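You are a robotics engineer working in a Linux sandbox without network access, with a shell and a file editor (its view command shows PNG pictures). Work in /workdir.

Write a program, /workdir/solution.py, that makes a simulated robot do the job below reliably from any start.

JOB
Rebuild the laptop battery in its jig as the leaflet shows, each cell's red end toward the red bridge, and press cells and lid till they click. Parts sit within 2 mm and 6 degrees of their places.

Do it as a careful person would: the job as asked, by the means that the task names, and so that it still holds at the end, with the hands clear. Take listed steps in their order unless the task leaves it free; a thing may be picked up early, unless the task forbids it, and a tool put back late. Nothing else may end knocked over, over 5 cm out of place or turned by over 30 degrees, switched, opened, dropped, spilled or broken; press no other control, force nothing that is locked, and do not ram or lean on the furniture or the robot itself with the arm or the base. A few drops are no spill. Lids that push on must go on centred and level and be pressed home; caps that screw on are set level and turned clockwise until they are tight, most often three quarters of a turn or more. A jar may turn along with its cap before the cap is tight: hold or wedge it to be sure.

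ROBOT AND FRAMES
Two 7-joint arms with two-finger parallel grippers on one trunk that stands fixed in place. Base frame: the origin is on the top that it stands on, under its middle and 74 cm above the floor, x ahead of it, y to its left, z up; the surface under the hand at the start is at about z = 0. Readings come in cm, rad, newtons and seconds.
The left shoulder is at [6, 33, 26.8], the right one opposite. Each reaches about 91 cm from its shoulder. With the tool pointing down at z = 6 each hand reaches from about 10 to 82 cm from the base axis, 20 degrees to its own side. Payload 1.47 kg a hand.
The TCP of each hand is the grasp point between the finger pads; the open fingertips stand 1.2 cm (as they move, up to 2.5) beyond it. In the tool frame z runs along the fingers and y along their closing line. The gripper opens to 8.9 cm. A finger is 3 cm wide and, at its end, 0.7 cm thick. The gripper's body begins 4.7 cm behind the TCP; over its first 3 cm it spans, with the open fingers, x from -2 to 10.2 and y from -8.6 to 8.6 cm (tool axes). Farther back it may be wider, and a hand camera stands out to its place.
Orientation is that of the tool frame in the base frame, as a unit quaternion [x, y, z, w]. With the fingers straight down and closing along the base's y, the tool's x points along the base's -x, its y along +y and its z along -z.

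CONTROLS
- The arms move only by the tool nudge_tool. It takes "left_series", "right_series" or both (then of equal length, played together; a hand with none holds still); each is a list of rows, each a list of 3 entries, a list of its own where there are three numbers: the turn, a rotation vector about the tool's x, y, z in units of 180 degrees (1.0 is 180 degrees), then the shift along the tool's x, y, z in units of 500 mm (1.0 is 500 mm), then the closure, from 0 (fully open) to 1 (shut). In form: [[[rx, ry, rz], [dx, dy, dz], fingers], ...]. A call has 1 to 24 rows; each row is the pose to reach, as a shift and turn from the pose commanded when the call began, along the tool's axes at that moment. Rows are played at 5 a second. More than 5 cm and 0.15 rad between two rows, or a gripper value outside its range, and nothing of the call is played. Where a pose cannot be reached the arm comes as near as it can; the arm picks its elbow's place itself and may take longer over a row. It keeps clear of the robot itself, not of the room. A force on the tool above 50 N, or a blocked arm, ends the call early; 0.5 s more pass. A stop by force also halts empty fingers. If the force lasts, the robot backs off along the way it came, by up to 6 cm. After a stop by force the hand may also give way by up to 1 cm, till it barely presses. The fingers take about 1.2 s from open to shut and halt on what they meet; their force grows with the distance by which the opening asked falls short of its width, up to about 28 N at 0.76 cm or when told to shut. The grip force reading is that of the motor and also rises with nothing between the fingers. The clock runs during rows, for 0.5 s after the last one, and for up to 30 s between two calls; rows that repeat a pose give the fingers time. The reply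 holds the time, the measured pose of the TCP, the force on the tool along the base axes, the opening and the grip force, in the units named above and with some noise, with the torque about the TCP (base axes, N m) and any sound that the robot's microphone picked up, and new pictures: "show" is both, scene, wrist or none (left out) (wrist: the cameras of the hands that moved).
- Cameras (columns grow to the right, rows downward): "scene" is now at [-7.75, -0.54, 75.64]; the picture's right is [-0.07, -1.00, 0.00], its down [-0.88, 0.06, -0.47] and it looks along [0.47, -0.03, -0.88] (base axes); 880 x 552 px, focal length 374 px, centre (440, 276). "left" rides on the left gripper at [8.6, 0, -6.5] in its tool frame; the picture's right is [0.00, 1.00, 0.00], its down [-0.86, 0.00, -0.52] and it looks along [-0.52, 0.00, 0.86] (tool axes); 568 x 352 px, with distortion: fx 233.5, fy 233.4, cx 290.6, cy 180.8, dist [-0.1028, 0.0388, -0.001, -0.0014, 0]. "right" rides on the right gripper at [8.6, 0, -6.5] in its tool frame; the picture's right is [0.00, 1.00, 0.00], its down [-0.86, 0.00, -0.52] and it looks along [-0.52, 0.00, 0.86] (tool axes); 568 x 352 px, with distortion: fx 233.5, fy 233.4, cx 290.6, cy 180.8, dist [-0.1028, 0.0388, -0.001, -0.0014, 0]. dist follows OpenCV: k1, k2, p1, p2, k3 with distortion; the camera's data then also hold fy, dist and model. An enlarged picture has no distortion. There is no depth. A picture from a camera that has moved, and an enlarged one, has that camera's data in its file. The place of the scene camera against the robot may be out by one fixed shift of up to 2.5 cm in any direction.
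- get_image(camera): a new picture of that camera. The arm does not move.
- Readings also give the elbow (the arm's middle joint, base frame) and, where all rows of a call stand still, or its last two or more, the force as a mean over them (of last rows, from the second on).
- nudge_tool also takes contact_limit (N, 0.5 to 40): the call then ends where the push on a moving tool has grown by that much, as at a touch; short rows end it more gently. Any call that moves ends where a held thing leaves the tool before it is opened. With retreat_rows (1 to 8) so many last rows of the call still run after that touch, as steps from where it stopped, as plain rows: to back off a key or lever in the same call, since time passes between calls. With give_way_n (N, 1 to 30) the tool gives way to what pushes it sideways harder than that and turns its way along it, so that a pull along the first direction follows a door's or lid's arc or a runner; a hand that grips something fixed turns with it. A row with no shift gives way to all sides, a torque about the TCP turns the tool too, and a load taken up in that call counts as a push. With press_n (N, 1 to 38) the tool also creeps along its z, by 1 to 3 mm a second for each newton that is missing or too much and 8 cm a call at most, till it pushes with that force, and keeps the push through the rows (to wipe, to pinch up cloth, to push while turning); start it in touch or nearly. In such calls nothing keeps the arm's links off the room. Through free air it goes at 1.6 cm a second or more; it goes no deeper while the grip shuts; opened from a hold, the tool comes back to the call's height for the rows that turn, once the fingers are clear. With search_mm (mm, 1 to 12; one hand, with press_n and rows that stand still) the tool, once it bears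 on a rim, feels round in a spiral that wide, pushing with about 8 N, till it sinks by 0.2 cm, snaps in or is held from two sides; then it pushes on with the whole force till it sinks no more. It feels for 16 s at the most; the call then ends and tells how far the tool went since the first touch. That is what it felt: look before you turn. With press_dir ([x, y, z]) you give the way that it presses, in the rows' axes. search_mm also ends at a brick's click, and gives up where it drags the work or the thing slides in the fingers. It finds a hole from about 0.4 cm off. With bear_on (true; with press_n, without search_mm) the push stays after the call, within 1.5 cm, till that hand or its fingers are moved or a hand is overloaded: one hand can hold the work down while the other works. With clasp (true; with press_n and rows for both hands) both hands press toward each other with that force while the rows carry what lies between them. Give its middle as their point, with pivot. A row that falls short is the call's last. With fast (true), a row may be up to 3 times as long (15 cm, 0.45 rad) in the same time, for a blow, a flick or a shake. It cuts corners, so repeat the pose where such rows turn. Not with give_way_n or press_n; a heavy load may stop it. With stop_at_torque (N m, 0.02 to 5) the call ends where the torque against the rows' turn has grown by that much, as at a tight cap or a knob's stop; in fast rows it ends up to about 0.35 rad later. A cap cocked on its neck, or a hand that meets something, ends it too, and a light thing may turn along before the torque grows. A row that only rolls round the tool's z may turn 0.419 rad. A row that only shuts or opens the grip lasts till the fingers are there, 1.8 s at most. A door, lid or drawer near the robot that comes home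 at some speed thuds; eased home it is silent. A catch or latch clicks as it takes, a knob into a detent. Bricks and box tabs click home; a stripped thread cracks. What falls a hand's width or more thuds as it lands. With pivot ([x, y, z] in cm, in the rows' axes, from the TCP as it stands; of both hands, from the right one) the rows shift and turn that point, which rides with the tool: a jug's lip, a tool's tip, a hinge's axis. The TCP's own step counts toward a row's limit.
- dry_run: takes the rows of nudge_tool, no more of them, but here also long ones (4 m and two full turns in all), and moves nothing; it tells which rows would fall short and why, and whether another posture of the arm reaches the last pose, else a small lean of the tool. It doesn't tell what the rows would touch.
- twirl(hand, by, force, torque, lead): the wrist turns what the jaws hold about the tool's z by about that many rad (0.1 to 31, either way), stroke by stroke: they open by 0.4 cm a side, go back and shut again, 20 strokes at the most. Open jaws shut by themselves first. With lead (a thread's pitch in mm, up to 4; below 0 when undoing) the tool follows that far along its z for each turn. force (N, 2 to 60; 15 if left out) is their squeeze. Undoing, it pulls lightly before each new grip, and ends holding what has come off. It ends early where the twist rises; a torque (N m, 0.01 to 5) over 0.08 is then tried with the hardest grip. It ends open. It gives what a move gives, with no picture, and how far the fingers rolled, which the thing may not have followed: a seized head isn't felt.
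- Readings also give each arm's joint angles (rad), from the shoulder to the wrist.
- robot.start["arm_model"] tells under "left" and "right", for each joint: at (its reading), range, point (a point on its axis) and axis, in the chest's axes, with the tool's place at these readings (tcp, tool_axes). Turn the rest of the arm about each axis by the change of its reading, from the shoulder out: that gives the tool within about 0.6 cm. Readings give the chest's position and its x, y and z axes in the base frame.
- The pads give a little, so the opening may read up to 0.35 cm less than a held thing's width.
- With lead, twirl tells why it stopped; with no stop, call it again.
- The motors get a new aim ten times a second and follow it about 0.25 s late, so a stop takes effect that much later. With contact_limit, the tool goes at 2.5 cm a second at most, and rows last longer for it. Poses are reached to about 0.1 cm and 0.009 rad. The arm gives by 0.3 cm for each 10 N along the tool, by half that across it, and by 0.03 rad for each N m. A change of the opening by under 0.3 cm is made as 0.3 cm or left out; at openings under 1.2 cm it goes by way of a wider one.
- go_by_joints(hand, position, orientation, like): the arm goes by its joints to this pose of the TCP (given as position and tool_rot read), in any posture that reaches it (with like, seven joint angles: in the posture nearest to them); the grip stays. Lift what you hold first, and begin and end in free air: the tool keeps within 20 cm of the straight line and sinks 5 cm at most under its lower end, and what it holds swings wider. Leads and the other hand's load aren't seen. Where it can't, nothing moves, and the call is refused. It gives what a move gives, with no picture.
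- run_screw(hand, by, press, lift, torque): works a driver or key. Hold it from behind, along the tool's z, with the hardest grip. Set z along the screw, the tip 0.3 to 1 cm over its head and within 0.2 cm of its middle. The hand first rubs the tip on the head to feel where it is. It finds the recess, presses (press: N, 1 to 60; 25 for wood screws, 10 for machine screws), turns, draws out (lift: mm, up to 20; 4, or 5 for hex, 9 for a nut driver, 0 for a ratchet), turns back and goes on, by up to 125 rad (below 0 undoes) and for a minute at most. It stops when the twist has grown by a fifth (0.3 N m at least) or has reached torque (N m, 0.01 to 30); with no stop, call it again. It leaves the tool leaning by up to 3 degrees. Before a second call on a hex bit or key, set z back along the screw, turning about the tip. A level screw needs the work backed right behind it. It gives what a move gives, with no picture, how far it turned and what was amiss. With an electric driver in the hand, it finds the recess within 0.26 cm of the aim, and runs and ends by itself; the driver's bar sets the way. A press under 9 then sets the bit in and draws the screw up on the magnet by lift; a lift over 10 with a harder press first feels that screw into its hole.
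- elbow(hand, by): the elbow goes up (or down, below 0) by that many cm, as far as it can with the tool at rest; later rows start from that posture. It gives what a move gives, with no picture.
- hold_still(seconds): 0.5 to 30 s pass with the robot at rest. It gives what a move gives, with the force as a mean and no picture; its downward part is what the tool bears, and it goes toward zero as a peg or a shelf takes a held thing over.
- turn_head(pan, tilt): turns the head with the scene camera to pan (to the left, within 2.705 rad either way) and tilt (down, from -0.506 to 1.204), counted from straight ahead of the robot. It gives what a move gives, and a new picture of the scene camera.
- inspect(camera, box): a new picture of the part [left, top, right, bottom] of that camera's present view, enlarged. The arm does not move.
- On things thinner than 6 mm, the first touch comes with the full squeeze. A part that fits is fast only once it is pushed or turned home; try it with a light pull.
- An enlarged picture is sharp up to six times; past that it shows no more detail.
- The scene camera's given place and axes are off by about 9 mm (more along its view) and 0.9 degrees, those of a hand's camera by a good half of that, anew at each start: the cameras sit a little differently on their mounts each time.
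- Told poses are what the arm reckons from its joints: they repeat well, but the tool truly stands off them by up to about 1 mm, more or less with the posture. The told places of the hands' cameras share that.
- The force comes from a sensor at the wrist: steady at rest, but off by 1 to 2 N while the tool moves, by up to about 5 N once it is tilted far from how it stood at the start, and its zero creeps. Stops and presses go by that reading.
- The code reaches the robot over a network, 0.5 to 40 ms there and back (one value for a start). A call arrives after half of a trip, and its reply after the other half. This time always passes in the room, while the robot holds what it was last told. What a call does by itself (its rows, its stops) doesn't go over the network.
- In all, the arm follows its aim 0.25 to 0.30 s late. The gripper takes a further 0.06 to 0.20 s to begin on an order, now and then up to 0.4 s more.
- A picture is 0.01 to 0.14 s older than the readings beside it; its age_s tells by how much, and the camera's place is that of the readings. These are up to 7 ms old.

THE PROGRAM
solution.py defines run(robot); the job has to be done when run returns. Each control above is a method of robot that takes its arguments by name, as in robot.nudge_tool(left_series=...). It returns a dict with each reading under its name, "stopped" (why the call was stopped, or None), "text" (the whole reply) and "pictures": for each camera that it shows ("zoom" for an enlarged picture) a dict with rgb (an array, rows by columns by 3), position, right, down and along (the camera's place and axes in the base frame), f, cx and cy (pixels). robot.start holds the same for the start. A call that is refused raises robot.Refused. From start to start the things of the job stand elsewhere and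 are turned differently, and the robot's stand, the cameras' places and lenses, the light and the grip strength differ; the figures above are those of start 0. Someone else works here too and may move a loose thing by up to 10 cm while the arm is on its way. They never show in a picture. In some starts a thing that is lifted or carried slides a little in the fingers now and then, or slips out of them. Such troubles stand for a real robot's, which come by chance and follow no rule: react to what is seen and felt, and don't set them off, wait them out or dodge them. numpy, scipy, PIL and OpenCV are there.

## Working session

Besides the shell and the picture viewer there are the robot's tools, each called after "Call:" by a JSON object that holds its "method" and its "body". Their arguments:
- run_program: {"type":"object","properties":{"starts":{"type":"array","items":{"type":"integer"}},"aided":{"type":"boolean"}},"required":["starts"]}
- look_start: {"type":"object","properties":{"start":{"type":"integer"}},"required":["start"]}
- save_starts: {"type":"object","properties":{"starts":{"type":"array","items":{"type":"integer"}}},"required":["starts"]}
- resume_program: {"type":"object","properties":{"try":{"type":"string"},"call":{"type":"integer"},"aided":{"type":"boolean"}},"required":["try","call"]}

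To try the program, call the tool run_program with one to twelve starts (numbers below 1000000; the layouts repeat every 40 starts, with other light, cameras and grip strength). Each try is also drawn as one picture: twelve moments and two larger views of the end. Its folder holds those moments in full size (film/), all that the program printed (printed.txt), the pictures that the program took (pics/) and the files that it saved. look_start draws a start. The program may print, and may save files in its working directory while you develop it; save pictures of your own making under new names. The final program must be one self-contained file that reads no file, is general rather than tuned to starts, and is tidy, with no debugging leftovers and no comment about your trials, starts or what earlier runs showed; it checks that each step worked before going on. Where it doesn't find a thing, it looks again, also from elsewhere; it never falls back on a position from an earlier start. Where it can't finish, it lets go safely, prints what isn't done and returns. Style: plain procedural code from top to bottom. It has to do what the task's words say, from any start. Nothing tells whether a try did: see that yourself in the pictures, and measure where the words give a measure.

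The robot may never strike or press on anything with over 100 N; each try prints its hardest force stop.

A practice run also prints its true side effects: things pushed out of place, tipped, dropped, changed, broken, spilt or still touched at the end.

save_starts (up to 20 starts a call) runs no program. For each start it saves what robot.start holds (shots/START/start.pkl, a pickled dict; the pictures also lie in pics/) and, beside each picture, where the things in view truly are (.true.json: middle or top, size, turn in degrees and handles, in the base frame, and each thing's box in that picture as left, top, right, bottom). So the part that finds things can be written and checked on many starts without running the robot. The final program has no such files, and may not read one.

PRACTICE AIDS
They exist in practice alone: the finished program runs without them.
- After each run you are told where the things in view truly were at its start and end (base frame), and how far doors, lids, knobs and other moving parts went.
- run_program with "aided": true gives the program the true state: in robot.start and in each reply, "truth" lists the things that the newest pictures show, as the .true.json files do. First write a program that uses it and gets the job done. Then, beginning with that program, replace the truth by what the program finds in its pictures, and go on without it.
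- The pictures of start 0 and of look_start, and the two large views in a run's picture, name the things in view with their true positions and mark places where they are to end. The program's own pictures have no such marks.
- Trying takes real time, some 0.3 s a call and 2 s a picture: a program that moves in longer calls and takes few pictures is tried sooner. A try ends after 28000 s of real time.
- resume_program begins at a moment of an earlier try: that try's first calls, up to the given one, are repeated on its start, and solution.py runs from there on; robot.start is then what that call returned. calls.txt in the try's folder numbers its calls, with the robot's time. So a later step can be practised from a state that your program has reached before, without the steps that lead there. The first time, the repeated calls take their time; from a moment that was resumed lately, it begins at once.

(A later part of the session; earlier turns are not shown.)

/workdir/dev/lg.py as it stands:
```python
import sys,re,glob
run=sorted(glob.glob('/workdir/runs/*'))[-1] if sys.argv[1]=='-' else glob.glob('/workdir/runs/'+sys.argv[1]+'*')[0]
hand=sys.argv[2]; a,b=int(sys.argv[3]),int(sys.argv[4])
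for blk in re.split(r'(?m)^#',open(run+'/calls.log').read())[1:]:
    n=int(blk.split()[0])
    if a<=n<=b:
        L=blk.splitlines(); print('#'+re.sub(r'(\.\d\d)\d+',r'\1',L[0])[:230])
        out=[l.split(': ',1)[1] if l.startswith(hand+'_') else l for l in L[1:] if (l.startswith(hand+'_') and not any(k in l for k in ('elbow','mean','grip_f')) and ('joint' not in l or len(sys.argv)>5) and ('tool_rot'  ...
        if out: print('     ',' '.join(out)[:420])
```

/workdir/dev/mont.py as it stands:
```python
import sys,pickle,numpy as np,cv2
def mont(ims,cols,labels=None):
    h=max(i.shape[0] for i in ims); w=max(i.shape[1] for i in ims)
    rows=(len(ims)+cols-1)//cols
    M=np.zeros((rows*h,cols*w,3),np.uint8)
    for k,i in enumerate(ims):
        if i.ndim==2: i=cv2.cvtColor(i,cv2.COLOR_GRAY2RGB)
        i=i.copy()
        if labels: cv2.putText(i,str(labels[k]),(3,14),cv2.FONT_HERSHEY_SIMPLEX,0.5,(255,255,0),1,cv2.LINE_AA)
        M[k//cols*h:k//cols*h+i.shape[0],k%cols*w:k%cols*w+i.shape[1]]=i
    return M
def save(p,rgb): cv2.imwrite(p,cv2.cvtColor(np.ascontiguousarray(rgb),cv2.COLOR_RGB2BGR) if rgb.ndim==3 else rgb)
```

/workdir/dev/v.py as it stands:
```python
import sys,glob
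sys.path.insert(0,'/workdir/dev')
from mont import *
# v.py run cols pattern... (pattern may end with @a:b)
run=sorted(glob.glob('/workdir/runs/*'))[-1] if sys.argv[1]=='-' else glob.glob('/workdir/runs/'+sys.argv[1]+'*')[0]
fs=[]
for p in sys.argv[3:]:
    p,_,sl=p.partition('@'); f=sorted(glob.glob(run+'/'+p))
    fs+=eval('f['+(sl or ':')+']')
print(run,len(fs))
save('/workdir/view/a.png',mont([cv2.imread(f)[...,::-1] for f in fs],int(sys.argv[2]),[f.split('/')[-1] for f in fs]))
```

Call:
{"method": "run_program", "body": {"starts": [13,53,44,59,45,60,72,48,55,58,50,78]}}

```text
start 13: the program ran to its end; ended at 887 s after 580 calls; force stops 0; side effects: none; picture: runs/018_start13/film.png
truly, at the start (base frame, cm): protection board middle [40.9, -34.4, 2.2], turned -179.0 degrees; blue contact bridge middle [20.0, -32.0, 1.6], turned 0.0 degrees; white contact bridge middle [24.8, -32.0, 1.6], turned 0.0 degrees; white contact bridge middle [29.6, -32.0, 1.6], turned 0.0 degrees; red contact bridge middle [34.4, -32.0, 1.6], turned 0.0 degrees; round cell middle [32.4, 24.8, 1.8], turned -106.0 degrees; round cell middle [18.8, 17.7, 1.5], turned -105.0 degrees; round cell middle [15.4, 7.9, 0.9], turned -68.0 degrees; round cell middle [20.4, 28.3, 1.5], turned -107.0 degrees; round cell middle [39.8, 12.7, 1.5], turned 90.0 degrees; round cell middle [34.7, 13.4, 1.5], turned -29.0 degrees; battery lid middle [30.8, -41.7, 1.5], turned 0.0 degrees; battery leaflet middle [58.5, -11.8, 13.3], turned -90.0 degrees; pack parts tray middle [30.8, -37.2, 0.8], turned -90.0 degrees; cell tray middle [28.8, 16.8, 1.0], turned -90.0 degrees; battery shell middle [25.8, -10.2, 2.0], turned -90.0 degrees
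truly, at the end (base frame, cm): protection board middle [25.8, -21.0, 2.6], turned -90.0 degrees; white contact bridge middle [25.9, -5.2, 2.6], turned 91.0 degrees; white contact bridge middle [25.9, -12.2, 2.6], turned 90.0 degrees; red contact bridge middle [25.9, -19.3, 2.6], turned -90.0 degrees; round cell middle [24.1, -15.7, 2.6], turned -90.0 degrees; round cell middle [27.6, -1.7, 2.6], turned -90.0 degrees; round cell middle [24.1, -1.7, 2.6], turned -90.0 degrees; battery lid middle [25.9, -10.1, 3.0], turned -90.0 degrees
done 12 calls 580 51:the board cannot be put in as it is held; 495:the left arm was stopped (left hand): the held thing left the tool; the commanded pose is now the measured one; 495:the cell slipped out

start 53: the program ran to its end; ended at 928 s after 606 calls; force stops 1, the hardest at 50 N; side effects: none; picture: runs/018_start53/film.png
truly, at the start (base frame, cm): protection board middle [40.9, -34.4, 2.2], turned -179.0 degrees; blue contact bridge middle [20.0, -32.0, 1.6], turned 0.0 degrees; white contact bridge middle [24.8, -32.0, 1.6], turned 0.0 degrees; white contact bridge middle [29.6, -32.0, 1.6], turned 0.0 degrees; red contact bridge middle [34.4, -32.0, 1.6], turned 0.0 degrees; round cell middle [32.4, 24.8, 1.8], turned -106.0 degrees; round cell middle [18.8, 17.7, 1.5], turned -105.0 degrees; round cell middle [15.4, 7.9, 0.9], turned -68.0 degrees; round cell middle [20.4, 28.3, 1.5], turned -107.0 degrees; round cell middle [39.8, 12.7, 1.5], turned 90.0 degrees; round cell middle [34.7, 13.4, 1.5], turned -29.0 degrees; battery lid middle [30.8, -41.7, 1.5], turned 0.0 degrees; battery leaflet middle [58.5, -11.7, 13.3], turned -90.0 degrees; cell tray middle [28.8, 16.8, 1.0],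 turned -90.0 degrees; battery shell middle [25.8, -10.2, 2.0], turned -90.0 degrees; pack jig middle [25.8, -10.2, 1.0], turned -90.0 degrees
truly, at the end (base frame, cm): protection board middle [25.8, -21.0, 2.6], turned -90.0 degrees; white contact bridge middle [25.9, -5.3, 2.6], turned 90.0 degrees; red contact bridge middle [25.9, -19.2, 2.6], turned -90.0 degrees; round cell middle [24.1, -15.7, 2.6], turned -90.0 degrees; round cell middle [27.6, -8.8, 2.6], turned -90.0 degrees; round cell middle [24.1, -1.7, 2.6], turned -90.0 degrees; battery lid middle [25.9, -10.1, 3.0], turned -90.0 degrees
done 12 calls 606 49:the board cannot be put in as it is held; 557:the lid is not where it was seen

start 44: the program ran to its end; ended at 821 s after 542 calls; force stops 0; side effects: none; picture: runs/018_start44/film.png
truly, at the start (base frame, cm): protection board middle [46.9, -26.0, 2.6], turned 0.0 degrees; blue contact bridge middle [25.6, -26.7, 1.6], turned 0.0 degrees; white contact bridge middle [30.4, -26.7, 1.6], turned 0.0 degrees; white contact bridge middle [35.2, -26.7, 1.6], turned 0.0 degrees; red contact bridge middle [40.0, -26.7, 1.6], turned 0.0 degrees; round cell middle [29.7, 21.6, 1.5], turned 87.0 degrees; round cell middle [22.4, 14.8, 1.9], turned -80.0 degrees; round cell middle [13.6, 24.3, 0.9], turned -57.0 degrees; round cell middle [47.7, 39.7, 0.9], turned -21.0 degrees; round cell middle [47.9, 18.9, 0.9], turned 95.0 degrees; round cell middle [39.0, 15.3, 1.7], turned -107.0 degrees; battery lid middle [36.4, -36.4, 1.5], turned 0.0 degrees; pack parts tray middle [36.4, -31.9, 0.8], turned -90.0 degrees; battery shell middle [30.8, -5.2, 2.0], turned -90.0 degrees; pack jig middle [30.8, -5.2, 1.0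], turned -90.0 degrees; cell tray middle [33.8, 21.8, 1.0], turned -90.0 degrees
truly, at the end (base frame, cm): protection board middle [30.8, -16.1, 2.6], turned -90.0 degrees; blue contact bridge middle [30.9, 6.8, 2.6], turned 89.0 degrees; white contact bridge middle [30.9, -0.2, 2.6], turned 91.0 degrees; white contact bridge middle [30.9, -7.3, 2.6], turned 89.0 degrees; red contact bridge middle [30.8, -14.3, 2.6], turned 90.0 degrees; round cell middle [32.6, 3.3, 2.6], turned -90.0 degrees; round cell middle [29.1, 3.3, 2.6], turned -90.0 degrees; round cell middle [29.1, -3.7, 2.6], turned -90.0 degrees; round cell middle [29.1, -10.7, 2.6], turned -90.0 degrees; battery lid middle [30.9, -5.1, 3.0], turned -90.0 degrees
done 12 calls 542 420:the left arm was stopped (left hand): the held thing left the tool; the commanded pose is now the measured one; 420:the cell slipped out

start 59: the program ran to its end; ended at 723 s after 489 calls; force stops 0; side effects: none; picture: runs/018_start59/film.png
truly, at the start (base frame, cm): protection board middle [41.2, -25.0, 2.6], turned 4.0 degrees; blue contact bridge middle [19.9, -26.9, 1.6], turned 4.0 degrees; white contact bridge middle [24.7, -26.6, 1.6], turned 4.0 degrees; white contact bridge middle [29.5, -26.3, 1.6], turned 4.0 degrees; red contact bridge middle [34.3, -26.0, 1.6], turned 4.0 degrees; round cell middle [29.5, 38.8, 0.9], turned -44.0 degrees; round cell middle [40.8, 29.6, 1.9], turned 11.0 degrees; round cell middle [31.7, 30.2, 1.8], turned -96.0 degrees; round cell middle [7.9, 21.3, 0.9], turned -68.0 degrees; round cell middle [43.7, 20.4, 1.4], turned 179.0 degrees; round cell middle [47.6, 15.4, 0.9], turned -80.0 degrees; battery lid middle [31.3, -35.9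, 1.5], turned 4.0 degrees; pack parts tray middle [31.0, -31.4, 0.8], turned -86.0 degrees; battery leaflet middle [58.5, -4.7, 13.3], turned -90.0 degrees; cell tray middle [28.7, 21.6, 1.0], turned -89.0 degrees; battery shell middle [25.8, -5.2, 2.0], turned -90.0 degrees
truly, at the end (base frame, cm): protection board middle [25.8, -16.0, 2.6], turned -90.0 degrees; red contact bridge middle [25.8, -14.2, 2.6], turned 90.0 degrees; round cell middle [27.6, -3.7, 2.6], turned -90.0 degrees; round cell middle [24.1, -3.7, 2.6], turned -90.0 degrees; round cell middle [24.1, -10.7, 2.6], turned -90.0 degrees; round cell middle [27.6, 3.3, 2.6], turned -90.0 degrees; round cell middle [24.1, 3.3, 2.6], turned -90.0 degrees; battery lid middle [25.9, -5.1, 3.0], turned -90.0 degrees
done 12 calls 489

start 45: the program ran to its end; ended at 825 s after 549 calls; force stops 1, the hardest at 50 N; side effects: none; picture: runs/018_start45/film.png
truly, at the start (base frame, cm): protection board middle [45.1, -19.4, 1.6], turned 8.0 degrees; blue contact bridge middle [25.9, -20.1, 1.6], turned 0.0 degrees; white contact bridge middle [30.7, -20.1, 1.6], turned 0.0 degrees; white contact bridge middle [35.5, -20.1, 1.6], turned 0.0 degrees; red contact bridge middle [40.3, -20.2, 1.6], turned 0.0 degrees; round cell middle [34.1, 31.4, 1.5], turned 7.0 degrees; round cell middle [38.9, 15.6, 0.9], turned 2.0 degrees; round cell middle [29.6, 24.9, 1.5], turned -87.0 degrees; round cell middle [14.2, 23.5, 0.9], turned -60.0 degrees; round cell middle [48.6, 20.1, 0.9], turned -129.0 degrees; round cell middle [43.7, 31.9, 1.5], turned 98.0 degrees; battery lid middle [37.1, -28.2, 1.5], turned 175.0 degrees; pack parts tray middle [36.7, -25.3, 0.8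], turned -90.0 degrees; cell tray middle [33.8, 26.8, 1.0], turned -90.0 degrees; battery shell middle [30.8, -0.2, 2.0], turned -90.0 degrees; battery leaflet middle [63.2, -3.9, 13.3], turned -90.0 degrees
truly, at the end (base frame, cm): protection board middle [30.9, -11.0, 2.6], turned -90.0 degrees; white contact bridge middle [30.8, -2.2, 2.6], turned 90.0 degrees; red contact bridge middle [30.9, -9.2, 2.6], turned 90.0 degrees; round cell middle [29.1, 8.3, 2.6], turned -90.0 degrees; round cell middle [29.1, 1.3, 2.6], turned -90.0 degrees; round cell middle [32.6, 1.3, 2.6], turned -90.0 degrees; round cell middle [32.6, 8.3, 2.6], turned -90.0 degrees; round cell middle [29.1, -5.7, 2.6], turned -90.0 degrees; battery lid middle [30.9, -0.1, 3.0], turned -90.0 degrees
done 12 calls 549 307:the cell slipped out; 367:the cell slipped out

start 60: the program ran to its end; ended at 808 s after 545 calls; force stops 0; side effects: none; picture: runs/018_start60/film.png
truly, at the start (base frame, cm): protection board middle [45.0, -20.0, 2.3], turned -17.0 degrees; blue contact bridge middle [25.1, -21.5, 1.6], turned 2.0 degrees; white contact bridge middle [29.9, -21.4, 1.6], turned 2.0 degrees; white contact bridge middle [34.7, -21.2, 1.6], turned 2.0 degrees; red contact bridge middle [39.5, -21.0, 1.6], turned 2.0 degrees; round cell middle [36.9, 41.3, 0.9], turned -33.0 degrees; round cell middle [24.3, 18.9, 1.8], turned 91.0 degrees; round cell middle [31.0, 26.2, 1.5], turned 35.0 degrees; round cell middle [52.1, 21.1, 0.9], turned 34.0 degrees; round cell middle [41.4, 23.6, 2.5], turned 92.0 degrees; battery lid middle [36.3, -30.9, 1.5], turned 2.0 degrees; cell tray middle [33.7, 27.8, 1.0], turned -88.0 degrees; battery shell middle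 [30.8, -0.2, 2.0], turned -90.0 degrees; pack jig middle [30.8, -0.2, 1.0], turned -90.0 degrees; battery leaflet middle [62.8, -0.2, 13.3], turned -90.0 degrees; pack parts tray middle [36.1, -26.4, 0.8], turned -88.0 degrees
truly, at the end (base frame, cm): protection board middle [30.9, -11.2, 2.6], turned -90.0 degrees; red contact bridge middle [30.9, -9.4, 2.6], turned 90.0 degrees; round cell middle [32.6, -5.9, 2.6], turned -90.0 degrees; round cell middle [29.1, -5.9, 2.6], turned -90.0 degrees; round cell middle [32.6, 8.1, 2.6], turned -90.0 degrees; battery lid middle [30.9, -0.3, 3.0], turned -90.0 degrees
done 12 calls 545 262:the fingers missed the cell; 475:the lid does not go in

start 72: the program ran to its end; ended at 666 s after 446 calls; force stops 0; side effects: none; picture: runs/018_start72/film.png
truly, at the start (base frame, cm): protection board middle [45.8, -20.2, 1.6], turned 79.0 degrees; blue contact bridge middle [25.0, -17.0, 1.6], turned 0.0 degrees; white contact bridge middle [29.8, -17.0, 1.6], turned 0.0 degrees; white contact bridge middle [34.6, -17.0, 1.6], turned 0.0 degrees; red contact bridge middle [39.4, -17.0, 1.6], turned 0.0 degrees; round cell middle [35.1, 47.4, 0.9], turned 125.0 degrees; round cell middle [20.0, 43.3, 0.9], turned 15.0 degrees; round cell middle [31.9, 23.8, 1.8], turned 109.0 degrees; round cell middle [19.7, 29.0, 1.5], turned 17.0 degrees; round cell middle [49.0, 34.1, 0.9], turned 66.0 degrees; round cell middle [38.8, 28.4, 1.5], turned 91.0 degrees; battery lid middle [35.8, -26.7, 1.5], turned 0.0 degrees; battery leaflet middle [62.9, 4.1, 13.3], turned -89.0 degrees; battery shell middle [30.8, 4.8, 2.0], turned -90.0 degrees; pack jig middle [30.8, 4.8, 1.0], turned -90.0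 degrees; cell tray middle [33.8, 31.8, 1.0], turned -90.0 degrees
truly, at the end (base frame, cm): protection board middle [30.8, -6.0, 2.6], turned -89.0 degrees; red contact bridge middle [30.9, -4.3, 2.6], turned 90.0 degrees; round cell middle [32.6, 6.3, 2.6], turned -90.0 degrees; round cell middle [29.1, 13.3, 2.6], turned -90.0 degrees; round cell middle [32.6, 13.3, 2.6], turned -90.0 degrees; round cell middle [29.1, 6.3, 2.6], turned -90.0 degrees; round cell middle [29.1, -0.7, 2.6], turned -90.0 degrees; battery lid middle [30.9, 4.9, 3.0], turned -90.0 degrees
done 12 calls 446

start 48: the program ran to its end; ended at 867 s after 565 calls; force stops 0; side effects: none; picture: runs/018_start48/film.png
truly, at the start (base frame, cm): protection board middle [44.6, -23.9, 2.2], turned 167.0 degrees; blue contact bridge middle [25.0, -27.0, 1.6], turned 0.0 degrees; white contact bridge middle [29.8, -27.0, 1.6], turned 0.0 degrees; white contact bridge middle [34.6, -27.0, 1.6], turned 0.0 degrees; red contact bridge middle [39.4, -27.0, 1.6], turned 0.0 degrees; round cell middle [31.7, 15.7, 1.5], turned -133.0 degrees; round cell middle [26.3, 17.3, 2.5], turned 90.0 degrees; round cell middle [31.8, 25.9, 1.5], turned 4.0 degrees; round cell middle [14.1, 19.9, 0.9], turned 90.0 degrees; round cell middle [48.8, 27.7, 0.9], turned -113.0 degrees; round cell middle [52.6, 24.1, 0.9], turned 139.0 degrees; battery lid middle [35.8, -36.7, 1.5], turned 0.0 degrees; battery leaflet middle [62.8, -3.6, 13.3], turned -91.0 degrees; battery shell middle [30.8, -5.2, 2.0], turned -90.0 degrees; pack parts tray middle [35.8, -32.2, 0.8], turned -90.0 degrees; cell tray middle [33.8, 21.8, 1.0], turned -90.0 degrees
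truly, at the end (base frame, cm): protection board middle [30.8, -16.1, 2.6], turned -90.0 degrees; round cell middle [32.6, -3.7, 2.6], turned -90.0 degrees; round cell middle [29.1, -3.7, 2.6], turned -90.0 degrees; round cell middle [29.1, -10.7, 2.6], turned -90.0 degrees; round cell middle [29.1, 3.3, 2.6], turned -91.0 degrees; battery lid middle [30.9, -5.1, 3.0], turned -90.0 degrees
done 12 calls 565 52:the board is not where it was seen; 288:the left arm was stopped (left hand): the held thing left the tool; the commanded pose is now the measured one; 288:the cell slipped out; 427:the cell slipped out

start 55: the program ran to its end; ended at 855 s after 570 calls; force stops 0; side effects: none; picture: runs/018_start55/film.png
truly, at the start (base frame, cm): protection board middle [48.8, -27.7, 1.8], turned -157.0 degrees; blue contact bridge middle [25.0, -27.0, 1.6], turned 0.0 degrees; white contact bridge middle [29.8, -27.0, 1.6], turned 0.0 degrees; white contact bridge middle [34.6, -27.0, 1.6], turned 0.0 degrees; red contact bridge middle [39.4, -27.0, 1.6], turned 0.0 degrees; round cell middle [26.1, 24.8, 2.5], turned -90.0 degrees; round cell middle [23.6, 24.7, 1.5], turned 82.0 degrees; round cell middle [36.1, 30.7, 0.9], turned 0.0 degrees; round cell middle [23.6, 16.4, 1.5], turned -97.0 degrees; round cell middle [44.1, 26.4, 1.8], turned 25.0 degrees; round cell middle [48.3, 19.7, 1.4], turned -164.0 degrees; battery lid middle [35.8, -36.7, 1.5], turned 0.0 degrees; battery leaflet middle [62.6, -6.5, 13.3], turned -89.0 degrees; pack parts tray middle [35.8, -32.2, 0.8], turned -90.0 degrees; cell tray middle [33.5, 20.2, 1.0], turned -90.0 degrees; battery shell middle [30.8, -5.2, 2.0], turned -90.0 degrees
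truly, at the end (base frame, cm): protection board middle [30.8, -16.0, 2.6], turned -90.0 degrees; blue contact bridge middle [30.9, 6.8, 2.6], turned -90.0 degrees; white contact bridge middle [30.8, -0.2, 2.6], turned 91.0 degrees; white contact bridge middle [30.9, -7.2, 2.6], turned 89.0 degrees; red contact bridge middle [30.8, -14.3, 2.6], turned 90.0 degrees; round cell middle [32.6, 3.3, 2.6], turned -90.0 degrees; round cell middle [29.1, -10.7, 2.6], turned -90.0 degrees; round cell middle [29.1, -3.7, 2.6], turned -90.0 degrees; round cell middle [32.6, -3.7, 2.6], turned -90.0 degrees; round cell middle [29.1, 3.3, 2.6], turned -90.0 degrees; round cell middle [32.6, -10.7, 2.6], turned -90.0 degrees; battery lid middle [30.9, -5.1, 3.0], turned -90.0 degrees
done 12 calls 570 518:the lid is not where it was seen

start 58: the program ran to its end; ended at 674 s after 450 calls; force stops 0; side effects: none; picture: runs/018_start58/film.png
truly, at the start (base frame, cm): protection board middle [44.3, -26.9, 1.6], turned -3.0 degrees; blue contact bridge middle [25.0, -27.0, 1.6], turned 0.0 degrees; white contact bridge middle [29.8, -27.0, 1.6], turned 0.0 degrees; white contact bridge middle [34.6, -27.0, 1.6], turned 0.0 degrees; red contact bridge middle [39.4, -27.0, 1.6], turned 0.0 degrees; round cell middle [39.0, 30.0, 1.5], turned -1.0 degrees; round cell middle [25.0, 12.5, 1.9], turned -7.0 degrees; round cell middle [13.1, 12.9, 0.9], turned 130.0 degrees; round cell middle [30.4, 28.7, 1.7], turned 95.0 degrees; round cell middle [50.9, 21.9, 0.9], turned -132.0 degrees; round cell middle [51.3, 16.2, 0.9], turned 115.0 degrees; battery lid middle [35.8, -36.7, 1.5], turned 0.0 degrees; cell tray middle [33.8, 21.8, 1.0], turned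 -90.0 degrees; battery shell middle [30.8, -5.2, 2.0], turned -90.0 degrees; pack jig middle [30.8, -5.2, 1.0], turned -90.0 degrees; pack parts tray middle [35.8, -32.2, 0.8], turned -90.0 degrees
truly, at the end (base frame, cm): protection board middle [30.9, -16.1, 2.6], turned -90.0 degrees; blue contact bridge middle [31.0, 6.7, 2.6], turned -90.0 degrees; white contact bridge middle [31.0, -0.3, 2.6], turned 89.0 degrees; white contact bridge middle [31.0, -7.3, 2.6], turned 89.0 degrees; red contact bridge middle [30.9, -14.3, 2.6], turned 89.0 degrees; round cell middle [29.3, 3.2, 2.6], turned -90.0 degrees; round cell middle [29.3, -3.8, 2.6], turned -90.0 degrees; round cell middle [29.2, -10.8, 2.6], turned -90.0 degrees; round cell middle [32.8, -3.9, 2.6], turned -90.0 degrees; round cell middle [32.8, 3.1, 2.6], turned -90.0 degrees; battery lid middle [31.0, -5.2, 3.0], turned -90.0 degrees
done 12 calls 450

start 50: the program ran to its end; ended at 978 s after 643 calls; force stops 0; side effects: none; picture: runs/018_start50/film.png
truly, at the start (base frame, cm): protection board middle [43.9, -30.3, 2.2], turned 100.0 degrees; blue contact bridge middle [25.0, -30.7, 1.6], turned 1.0 degrees; white contact bridge middle [29.8, -30.6, 1.6], turned 1.0 degrees; white contact bridge middle [34.6, -30.4, 1.6], turned 1.0 degrees; red contact bridge middle [39.4, -30.3, 1.6], turned 1.0 degrees; round cell middle [31.4, 5.5, 0.9], turned 166.0 degrees; round cell middle [22.7, 13.1, 1.8], turned 59.0 degrees; round cell middle [38.9, 30.9, 0.9], turned -1.0 degrees; round cell middle [29.7, 18.6, 1.5], turned 83.0 degrees; round cell middle [47.5, 21.7, 0.9], turned 117.0 degrees; round cell middle [43.8, 12.3, 1.8], turned 5.0 degrees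; battery lid middle [36.0, -40.1, 1.5], turned 1.0 degrees; battery leaflet middle [62.5, -9.2, 13.3], turned -90.0 degrees; cell tray middle [33.4, 16.8, 1.0], turned -89.0 degrees; battery shell middle [30.8, -10.2, 2.0], turned -90.0 degrees; pack jig middle [30.8, -10.2, 1.0], turned -90.0 degrees
truly, at the end (base frame, cm): protection board middle [30.9, -21.1, 2.6], turned -90.0 degrees; round cell middle [29.1, -15.7, 2.6], turned -90.0 degrees; round cell middle [32.6, -15.7, 2.6], turned -90.0 degrees; round cell middle [29.1, -8.7, 2.6], turned -90.0 degrees; battery lid middle [30.9, -10.1, 3.0], turned -90.0 degrees
done 12 calls 643 193:the cell slipped out; 389:the fingers cannot get at the cell

start 78: the program ran to its end; ended at 332 s after 236 calls; force stops 0; side effects: none; picture: runs/018_start78/film.png
truly, at the start (base frame, cm): protection board middle [48.6, -22.7, 2.0], turned -81.0 degrees; blue contact bridge middle [25.0, -27.0, 1.6], turned 0.0 degrees; white contact bridge middle [29.8, -27.0, 1.6], turned 0.0 degrees; white contact bridge middle [34.6, -27.0, 1.6], turned 0.0 degrees; red contact bridge middle [39.4, -27.0, 1.6], turned 0.0 degrees; round cell middle [29.4, 40.3, 0.9], turned 159.0 degrees; round cell middle [18.4, 20.9, 0.9], turned 28.0 degrees; round cell middle [46.5, 11.0, 0.9], turned -104.0 degrees; round cell middle [32.6, 10.3, 0.9], turned -11.0 degrees; round cell middle [41.3, 26.3, 2.5], turned -90.0 degrees; round cell middle [49.2, 24.8, 0.9], turned 91.0 degrees; battery lid middle [35.8, -36.7, 1.5], turned 0.0 degrees; pack parts tray middle [35.8, -32.2, 0.8], turned -90.0 degrees; cell tray middle [33.8, 21.8, 1.0], turned -90.0 degrees; battery leaflet middle [63.5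, -3.6, 13.3], turned -90.0 degrees; battery shell middle [30.8, -5.2, 2.0], turned -90.0 degrees
truly, at the end (base frame, cm): protection board middle [30.9, -16.1, 2.6], turned -90.0 degrees; blue contact bridge middle [25.0, -27.0, 1.6], turned 0.0 degrees; white contact bridge middle [29.8, -27.0, 1.6], turned 0.0 degrees; white contact bridge middle [34.6, -27.0, 1.6], turned 0.0 degrees; red contact bridge middle [38.7, -22.1, 1.0], turned -90.0 degrees; round cell middle [29.4, 40.3, 0.9], turned 159.0 degrees; round cell middle [18.4, 20.9, 0.9], turned 28.0 degrees; round cell middle [46.5, 11.0, 0.9], turned -104.0 degrees; round cell middle [32.6, 10.3, 0.9], turned -11.0 degrees; round cell middle [41.3, 26.3, 2.5], turned -90.0 degrees; round cell middle [49.2, 24.8, 0.9], turned 91.0 degrees; battery lid middle [35.8, -36.7, 1.5], turned 0.0 degrees
done 1 calls 236 87:the right arm was stopped (right hand): the held thing left the tool; the commanded pose is now the measured one; 87:the red bridge slipped out; 105:the red bridge offers no hold as it lies; 121:the red bridge offers no hold as it lies; 137:the red bridge offers no hold as it lies; 153:the red bridge offers no hold as it lies; 169:the red bridge offers no hold as it lies; 185:the red bridge offers no hold as it lies; 201:the red bridge offers no hold as it lies; 217:the red bridge offers no h
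```

```bash
cd /workdir; sed -n '/STEP 1/,/#125/p' runs/018_start78/trace.txt | cut -c1-170 | head -30; python3 dev/v.py 018_start78 3 'fit_0*_match*@4:8' 'fit_0*_spot*@2:4'; grep -B4 -A3 "STOP" runs/018_start53/trace.txt runs/018_start45/trace.txt | cut -d/ -f3- | cut -c11-220
```

```text
#70 t=86 STEP 1 red bridge
#76 t=96 spot red bridge [0.85]
#78 t=100 match red bridge [ 39.5  -27.     1.55  -0.03  -0.    -0.  ] 0.88
#78 t=100 hold right cost 2.9 final True width 0.4 lean 0 bite [2.77 0.75] held [ -0.     0.     2.31  90.     0.   180.  ]
#81 t=106 refine [ 0.   -0.01 -0.01 -0.01 -0.05 -0.  ] [0.83, 0.65]
#83 t=112 reach True [-0.03  0.   -0.04 -0.01  0.11 -0.19]
#84 t=113 grasp gap 0.4
#87 t=117 STOP go_by_joints stopped (right hand): the held thing left the tool; the commanded pose is now the measured one
#87 t=117 TROUBLE the right arm was stopped (right hand): the held thing left the tool; the commanded pose is now the measured one
#87 t=117 TROUBLE the red bridge slipped out
fit_part: the red bridge slipped out
#87 t=117 put down
#87 t=117   let go at [ 15.57   5.61   9.13 128.52  -0.    -0.16]
#91 t=121 check jig [ 30.9   -5.2    0.03 -90.16   0.05   0.07]
#98 t=130   jig [ 30.97  -5.16   0.01 -90.17   0.14   0.08] [0.85, 0.83] [ 0.08 -0.15  0.08 -0.04 -0.28 -0.42]
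#98 t=130   seated [ 0.  0. -0. -0.  0.  0.] [0.1, 0.28, 0.23] out
#103 t=139 spot red bridge [0.96]
#105 t=142 match red bridge [ 38.73 -22.08   1.   -77.44  73.55 -90.7 ] 0.94
#105 t=142 TROUBLE the red bridge offers no hold as it lies
fit_part: the red bridge offers no hold as it lies
#108 t=146 check jig [ 30.97  -5.16   0.01 -90.17   0.14   0.08]
#115 t=155   jig [ 30.98  -5.17  -0.02 -90.19   0.12   0.1 ] [0.85, 0.82] [ 0.09 -0.12  0.14 -0.07 -0.33 -0.39]
#115 t=155   seated [ 0.  0.  0. -0. -0. -0.] [0.12, 0.26, 0.21] out
#119 t=162 spot red bridge [0.88]
#121 t=167 match red bridge [ 38.72 -22.04   0.85 -83.33  73.69 -96.4 ] 0.94
#121 t=167 TROUBLE the red bridge offers no hold as it lies
fit_part: the red bridge offers no hold as it lies
#124 t=170 check jig [ 30.98  -5.17  -0.02 -90.19   0.12   0.1 ]
#131 t=179   jig [ 30.98  -5.18  -0.01 -90.2    0.11   0.1 ] [0.85, 0.81] [ 0.08 -0.17  0.08 -0.1  -0.31 -0.33]
#131 t=179   seated [-0. -0.  0. -0.  0. -0.] [0.09, 0.26, 0.15] out
/workdir/runs/018_start78 6
#531 t=820   jig [ 25.77 -10.15   0.06 -89.99  -0.43  -0.1 ] [0.87, 0.92] [ 0.17 -0.03 -0.08  0.13  0.33 -0.03]
#531 t=820   seated [ 0.01  0.04 -0.01 -0.   -0.    0.42] [0.92, 0.92, 0.92] pressed
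#531 t=820   press
#536 t=828 heard: snap 15
#536 t=828 STOP nudge_tool stopped in row 2 (right hand): the force on the tool passed its limit at 50 N (the readings are from after the stop); the commanded pose is now the me
#540 t=830   jig [ 25.78 -10.11  -0.03 -89.91  -0.09  -0.01] [0.88, 0.92] [ 0.11  0.04  0.1  -0.06  0.05 -0.04]
#540 t=830   seated [ 0.01  0.03 -0.01 -0.   -0.35  0.38] [0.87, 0.85, 0.85] home
== checkpoint 11_540 at call 540

#205 t=308   jig [ 30.94  -0.18   0.02 -90.14  -0.03   0.01] [0.94, 0.72] [ 0.04 -0.29 -0.02 -0.07  0.03  0.25]
#205 t=308   seated [-0.   -0.03 -0.02 -0.    0.25  0.09] [0.64, 0.67, 0.67] pressed
#205 t=308   press
#210 t=317 heard: snap 15
#210 t=317 STOP nudge_tool stopped in row 3 (right hand): the force on the tool passed its limit at 50 N (the readings are from after the stop); the commanded pose is now the me
#214 t=318   jig [ 30.93  -0.23   0.01 -90.08  -0.13   0.  ] [0.9, 0.72] [-0.03 -0.26 -0.   -0.04  0.17  0.16]
#214 t=318   seated [ 0.02  0.01 -0.01  0.    0.4  -0.08] [0.68, 0.68, 0.68] home
== checkpoint 6_214 at call 214

#299 t=445 hold left cost 8.6 final False width 6.5 lean 1 bite [1.5 1.1] held [  0.55  -0.     1.37 -90.     0.   180.  ]
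#302 t=450 refine [-0.02  0.02 -0.02  0.01 -0.03  0.03] [0.91, 0.98]
#304 t=456 reach True [-0.02  0.03 -0.03  0.16  0.18  0.06]
#305 t=457 grasp gap 6.53
#307 t=460 STOP nudge_tool stopped in row 3 (left hand): the held thing left the tool; the commanded pose is now the measured one
#307 t=460 TROUBLE the cell slipped out
fit_part: the cell slipped out
#307 t=460 put down

#359 t=538 hold left cost 7.4 final False width 6.5 lean 0 bite [1.5 1.1] held [  0.    -0.     1.37 -90.     0.   180.  ]
#362 t=543 refine [-0.01  0.01 -0.   -0.    0.09 -0.08] [0.98, 0.99]
#364 t=549 reach True [-0.01  0.05 -0.    0.24  0.05 -0.12]
#365 t=551 grasp gap 6.47
#367 t=554 STOP nudge_tool stopped in row 3 (left hand): the held thing left the tool; the commanded pose is now the measured one
#367 t=554 TROUBLE the cell slipped out
fit_part: the cell slipped out
#367 t=554 put down
```

View /workdir/view/a.png

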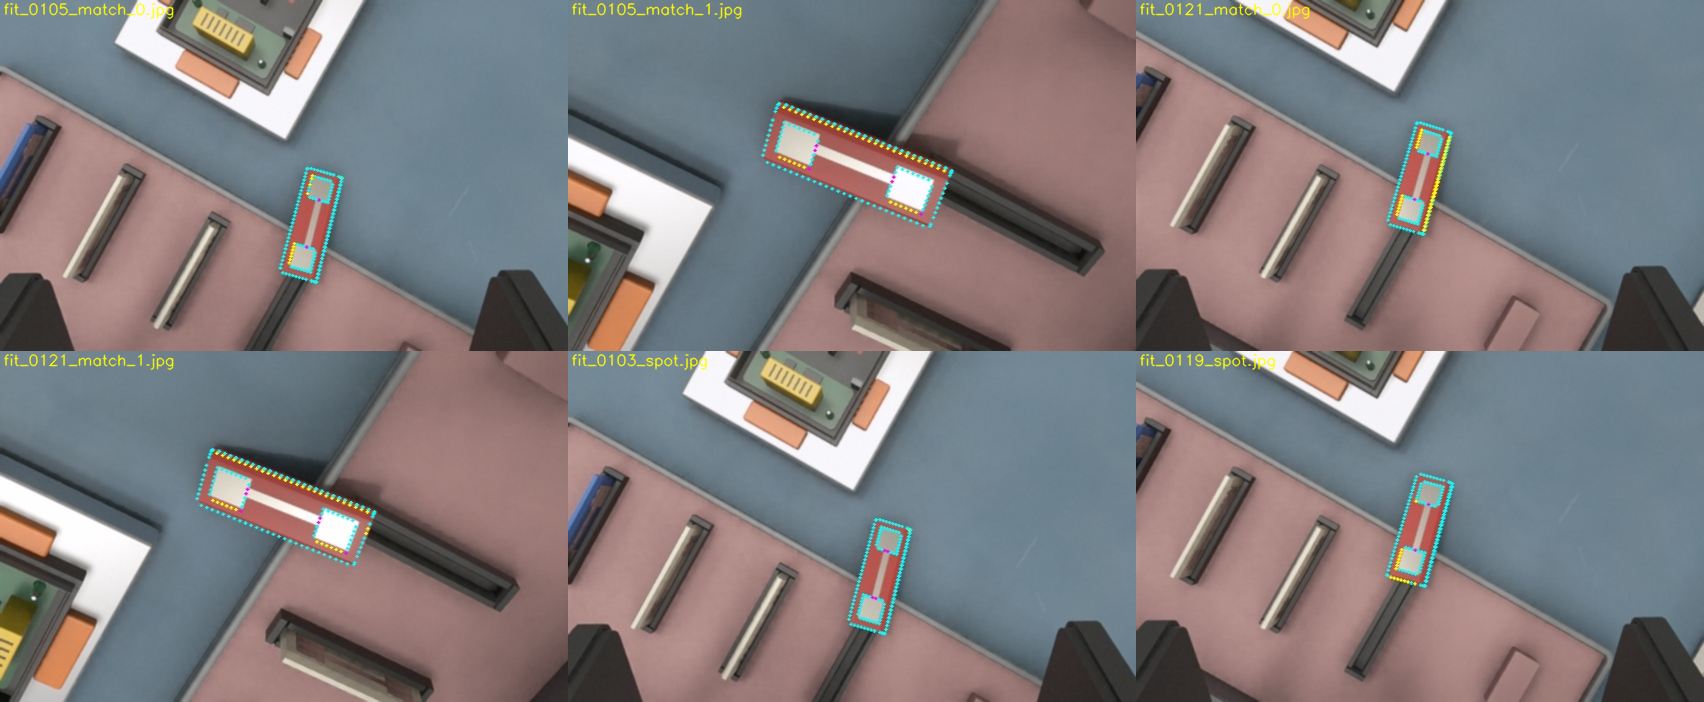

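```bash
cd /workdir; python3 dev/lg.py 018_start53 right 533 537 | cut -c1-260; python3 dev/lg.py 018_start45 right 207 211 | cut -c1-260; grep -h "snap" runs/01[78]*/trace.txt | awk '{print $5}' | sort -n | uniq -c; sed -n '/STEP 0/,/STEP 1/p' runs/018_start53/trace.txt | cut -c1-170;  sed -n '/STEP 11/,$p' runs/018_start60/trace.txt | cut -c1-170
```

```text
#533 nudge_tool {'right_series': array([ 0.00, -0.00,  0.00,  0.18 ,  0.04,  2.15,  0.99])}
      [24.06, -1.68, 8.4] [-1.4, -0.2, 0.7] [0.04, -0.19, 0.01] 0.0
#534 nudge_tool {'right_series': array([-0.   , -0.   ,  0.   ,  0.02,  0.00,  3.   ,  0.99]), 'contact_limit': 3}
      [24.06, -1.73, 5.83] [-1.7, -0.4, 0.7] [0.06, -0.24, 0.01] 0.0 stopped in row 13 (right hand): the force on the tool changed by as much as was asked; the commanded pose now lies on the row's line, as far along as the tool got
#535 nudge_tool {'right_series': array([-0.   , -0.   ,  0.   ,  0.   ,  0.   ,  0.   ,  0.99]), 'press_n': 8}
      [24.1, -1.66, 5.8] [-2.1, -2.2, 7.1] [0.08, -0.21, 0.02] 0.0
#536 nudge_tool {'right_series': array([-0.   , -0.   ,  0.   ,  0.   ,  0.   ,  0.   ,  0.99]), 'press_n': 15}
      [24.09, -1.71, 5.84] [-2.0, -1.4, 2.1] [0.08, -0.21, 0.02] 0.0 heard: snap stops so far: 1, the hardest at 50 N stopped in row 2 (right hand): the force on the tool passed its limit at 50 N (the readings are from after the stop); the commanded pose is no
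#537 nudge_tool {'right_series': array([-0.   , -0.   ,  0.   , -0.01, -0.00, -2.54,  0.99])}
      [24.07, -1.64, 8.4] [-1.7, -0.6, 0.2] [0.09, -0.25, 0.0] 0.0 stops so far: 1, the hardest at 50 N
#207 nudge_tool {'right_series': array([-0.   ,  0.08,  0.00, -1.44 , -0.07,  2.74,  0.99])}
      [32.73, -5.77, 8.43] [-0.1, 1.0, 0.0] [-0.13, -0.02, 0.0] 0.0
#208 nudge_tool {'right_series': array([ 0.   , -0.   ,  0.   , -0.00,  0.00,  3.   ,  0.99]), 'contact_limit': 3}
      [32.72, -5.76, 5.84] [0.2, 1.2, 0.5] [-0.13, 0.05, -0.01] 0.0 stopped in row 13 (right hand): the force on the tool changed by as much as was asked; the commanded pose now lies on the row's line, as far along as the tool got
#209 nudge_tool {'right_series': array([ 0.   , -0.   ,  0.   ,  0.   ,  0.   ,  0.   ,  0.99]), 'press_n': 8}
      [32.8, -5.73, 5.86] [-1.1, -1.2, 6.5] [-0.17, -0.02, -0.01] 0.0
#210 nudge_tool {'right_series': array([ 0.   , -0.   ,  0.   ,  0.   ,  0.   ,  0.   ,  0.99]), 'press_n': 15}
      [32.88, -5.75, 5.89] [-2.0, -0.2, 1.8] [-0.09, -0.02, 0.01] 0.0 heard: snap stops so far: 1, the hardest at 50 N stopped in row 3 (right hand): the force on the tool passed its limit at 50 N (the readings are from after the stop); the commanded pose is n
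#211 nudge_tool {'right_series': array([ 0.   , -0.   ,  0.   ,  0.00, -0.00, -2.56,  0.99])}
      [32.94, -5.71, 8.4] [0.1, 0.8, -0.2] [-0.11, 0.01, -0.01] 0.0 stops so far: 1, the hardest at 50 N
     36 
     25 8
     32 15
     15 22
      7 29
#33 t=39 STEP 0 board
#37 t=39 survey board:(42,-35) red bridge:(35,-32) blue bridge:(20,-32) white bridge:(25,-32)(30,-32)(20,-48)(0,34) cell:(21,28)(41,13)(16,8)(33,25)(19,18)(36,14) lid:(31
#39 t=44 spot board [0.92]
#41 t=48 match board [  40.9   -34.36    2.02 -179.1     0.99  -15.42] 0.96
#41 t=48 hold right cost 6.2 final True width 0.9 lean 1 bite [1.88 0.76] held [ -1.1   -0.3    2.72  90.    -0.   165.  ]
#44 t=53 refine [-0.02 -0.02  0.04 -0.03  0.02  0.04] [0.97, 1.0]
#46 t=59 reach True [ 0.03 -0.02  0.01 -0.05  0.13 -0.  ]
#47 t=60 grasp gap 0.92
#49 t=63 TROUBLE the board cannot be put in as it is held
fit_part: the board cannot be put in as it is held
#49 t=63 put down
#53 t=71   let go at [  5.85  11.36   1.49 -89.21   1.02 -15.45]
#58 t=78 check jig [ 25.82 -10.19  -0.   -89.85  -0.     0.  ]
#61 t=82 spot board [0.95]
#63 t=86 match board [  37.22  -15.96    0.85 -178.54   -0.21    0.18] 0.95
#63 t=86 hold right cost 3.9 final True width 0.9 lean 0 bite [2.67 0.8 ] held [ -0.    -0.3    2.58  90.     0.   180.  ]
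#66 t=92 refine [ 0.   -0.    0.02 -0.    0.02  0.02] [0.93, 0.9]
#68 t=98 reach True [-0.05  0.03 -0.03  0.09  0.05  0.02]
#69 t=99 grasp gap 0.92
#78 t=114   jig [ 25.84 -10.18   0.02 -89.9    0.05  -0.06] [0.84, 0.82] [ 0.03 -0.02  0.02  0.06 -0.09 -0.08]
#78 t=114   held moved [ 0.01  0.07  0.04 -0.21 -0.44  0.07] [0.97]
#80 t=117   let go at [10.86  0.05  2.45 -0.04  0.13  0.07]
#84 t=120   jig [ 25.83 -10.2    0.   -89.93   0.01  -0.02] [0.81, 0.85] [-0.    0.    0.03 -0.   -0.1  -0.12]
#84 t=120   seated [-0.03  0.03 -0.01  0.02 -0.4   0.3 ] [0.84, 0.84, 0.84] home
== checkpoint 1_84 at call 84
#84 t=120 STEP 1 red bridge
#416 t=627 STEP 11 lid
#420 t=632 spot lid [0.63, 0.36, 0.18, 0.08]
#422 t=634 match lid [  32.24  -31.01    1.41 -177.97   -0.     -0.04] 0.67
#422 t=634 hold right cost 3.3 final True width 6 lean 0 bite [2.88 1.2 ] held [  0.     0.     1.68 180.     0.   180.  ]
#425 t=639 refine [-0.02 -0.02 -0.04 -0.17 -0.11  0.  ] [0.68, 0.73]
#427 t=645 reach True [ 0.04  0.   -0.03 -0.21  0.23  0.09]
#428 t=647 grasp gap 6.0
#437 t=662   jig [ 30.89  -0.21   0.1  -89.86   0.17  -0.02] [0.0, 0.57] [-0.17 -0.17 -0.08 -0.01  0.   -0.78]
#437 t=662   held moved [-0.28  0.02  0.13 -0.05  0.3  -0.31] [0.67, 0.67, 0.68, 0.63, 0.67, 0.68, 0.45, 0.68, 0.34, 0.57, 0.67, 0.67, 0.68, 0.34, 0.46, 0.59, 0.67, 0.58]
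#442 t=667   jig [ 30.89  -0.21   0.1  -89.86   0.17  -0.02] [0.0, 0.55] [-0.17 -0.17 -0.07 -0.01 -0.02 -0.77]
#442 t=667   held moved [ 0.03 -0.   -0.03  0.05 -0.71  0.  ] [0.68, 0.68, 0.59, 0.68, 0.68, 0.68, 0.43, 0.68, 0.68, 0.54, 0.68, 0.68, 0.68, 0.32, 0.43, 0.38, 0.28, 0.58]
#447 t=671   jig [ 30.89  -0.21   0.1  -89.86   0.17  -0.02] [0.0, 0.55] [-0.18 -0.17 -0.07 -0.01 -0.01 -0.78]
#447 t=671   held moved [ 0.   -0.   -0.01 -0.12 -0.3   0.06] [0.7]
#452 t=676   jig [ 30.89  -0.21   0.1  -89.86   0.17  -0.02] [0.0, 0.55] [-0.18 -0.17 -0.07 -0.   -0.01 -0.79]
#452 t=676   held moved [ 0.29 -0.04 -0.11  0.07 -0.73  0.35] [0.66, 0.66, 0.66, 0.7, 0.65, 0.66, 0.45, 0.66, 0.66, 0.57, 0.65, 0.66, 0.66, 0.38, 0.45, 0.4, 0.71, 0.66]
#457 t=680   jig [ 30.89  -0.21   0.1  -89.86   0.17  -0.02] [0.0, 0.57] [-0.19 -0.16 -0.08 -0.01  0.   -0.76]
#457 t=680   held moved [-0.33  0.05  0.12  0.16  0.09 -0.32] [0.69, 0.69, 0.69, 0.69, 0.69, 0.69, 0.63, 0.36, 0.36, 0.61, 0.69, 0.69, 0.69, 0.35, 0.44, 0.61, 0.69, 0.69]
#462 t=686   jig [ 30.89  -0.21   0.1  -89.86   0.17  -0.02] [0.0, 0.48] [-0.16 -0.17 -0.08  0.   -0.03 -0.79]
#462 t=686   held moved [ 0.01  0.   -0.04 -0.03 -2.22 -0.01] [0.66, 0.66, 0.58, 0.66, 0.58, 0.66, 0.42, 0.66, 0.66, 0.53, 0.66, 0.66, 0.55, 0.35, 0.42, 0.35, 0.63, 0.55]
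#467 t=691   jig [ 30.89  -0.21   0.1  -89.86   0.17  -0.02] [0.0, 0.53] [-0.18 -0.17 -0.08 -0.01 -0.01 -0.74]
#467 t=691   held moved [ 0.01 -0.02 -0.04  0.03 -0.92  0.1 ] [0.65, 0.64, 0.58, 0.64, 0.65, 0.64, 0.42, 0.65, 0.64, 0.54, 0.64, 0.64, 0.64, 0.36, 0.42, 0.55, 0.62, 0.57]
#472 t=695   jig [ 30.89  -0.21   0.1  -89.86   0.17  -0.02] [0.0, 0.57] [-0.18 -0.15 -0.07 -0.01 -0.   -0.66]
#472 t=695   held moved [ 0.03 -0.   -0.01 -0.06 -0.05  0.02] [0.71]
#475 t=700 TROUBLE the lid does not go in
fit_part: the lid does not go in
#475 t=700 put down
#481 t=712   let go at [  0.22 -10.46   2.16   2.17  -4.65  -0.27]
#486 t=717 check jig [ 30.89  -0.21   0.1  -89.86   0.17  -0.02]
#492 t=725   jig [ 30.78  -0.12   0.02 -89.87   0.01   0.01] [0.91, 0.91] [ 0.02 -0.1  -0.01 -0.1   0.11 -0.77]
#492 t=725   seated [ 0.  0.  0.  0. -0.  0.] [0.03, 0.39, 0.23] out
#497 t=733 spot lid [1.0, 0.27, 0.16, 0.15, 0.09]
#499 t=735 spot lid [1.0, 1.0, 0.49, 0.11, 0.06, 0.0]
#501 t=739 match lid [20.19  3.54  0.79 91.49 -0.54 -0.17] 0.81
#501 t=739 hold left cost 4.0 final True width 6 lean 1 bite [2.88 1.2 ] held [  0.55   0.     1.68 180.     0.   180.  ]
#504 t=742 refine [ 0.01 -0.02  0.02 -0.11  0.22  0.08] [0.79, 0.95]
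#506 t=748 reach True [ 0.01  0.05  0.02  0.05 -0.   -0.05]
#507 t=750 grasp gap 6.0
#517 t=765   jig [ 30.77  -0.16   0.03 -90.01  -0.     0.  ] [0.0, 0.99] [-0.03 -0.07 -0.01  0.04  0.15  0.23]
#517 t=765   held moved [-0.1  -0.06  0.01  0.24  0.33 -0.22] [0.96]
#519 t=770   let go at [ 0.05  0.02  3.06  0.02  0.   -0.2 ]
#523 t=773   jig [ 30.77  -0.15  -0.   -90.08   0.12  -0.  ] [0.79, 1.0] [-0.01 -0.07  0.03 -0.01 -0.04  0.3 ]
#523 t=773   seated [ 0.04 -0.02  0.13 -0.83 -0.06  0.15] [0.98, 1.0, 1.0] pressed
#523 t=773   press
#530 t=785 heard: snap 29
#542 t=798   jig [ 30.82  -0.24  -0.02 -90.05  -0.01   0.01] [1.0, 0.99] [-0.1  -0.12  0.02  0.01  0.09  0.22]
#542 t=798   seated [ 0.01  0.03  0.01 -0.95  0.41 -0.27] [1.0, 1.0, 1.0] home
#545 t=808 END
```

```bash
cd /workdir; python3 dev/v.py 018_start60 3 'fit_0420_spot*' 'fit_0422_match*' 'fit_0437_held*' 'fit_0499_spot*'; grep -h -E "spot lid|match lid" runs/01[78]*/trace.txt | cut -d' ' -f3- | cut -c1-100 | paste - - | column -t -s$'\t' | cut -c1-170
```

```text
/workdir/runs/018_start60 6bash: column: command not found
```

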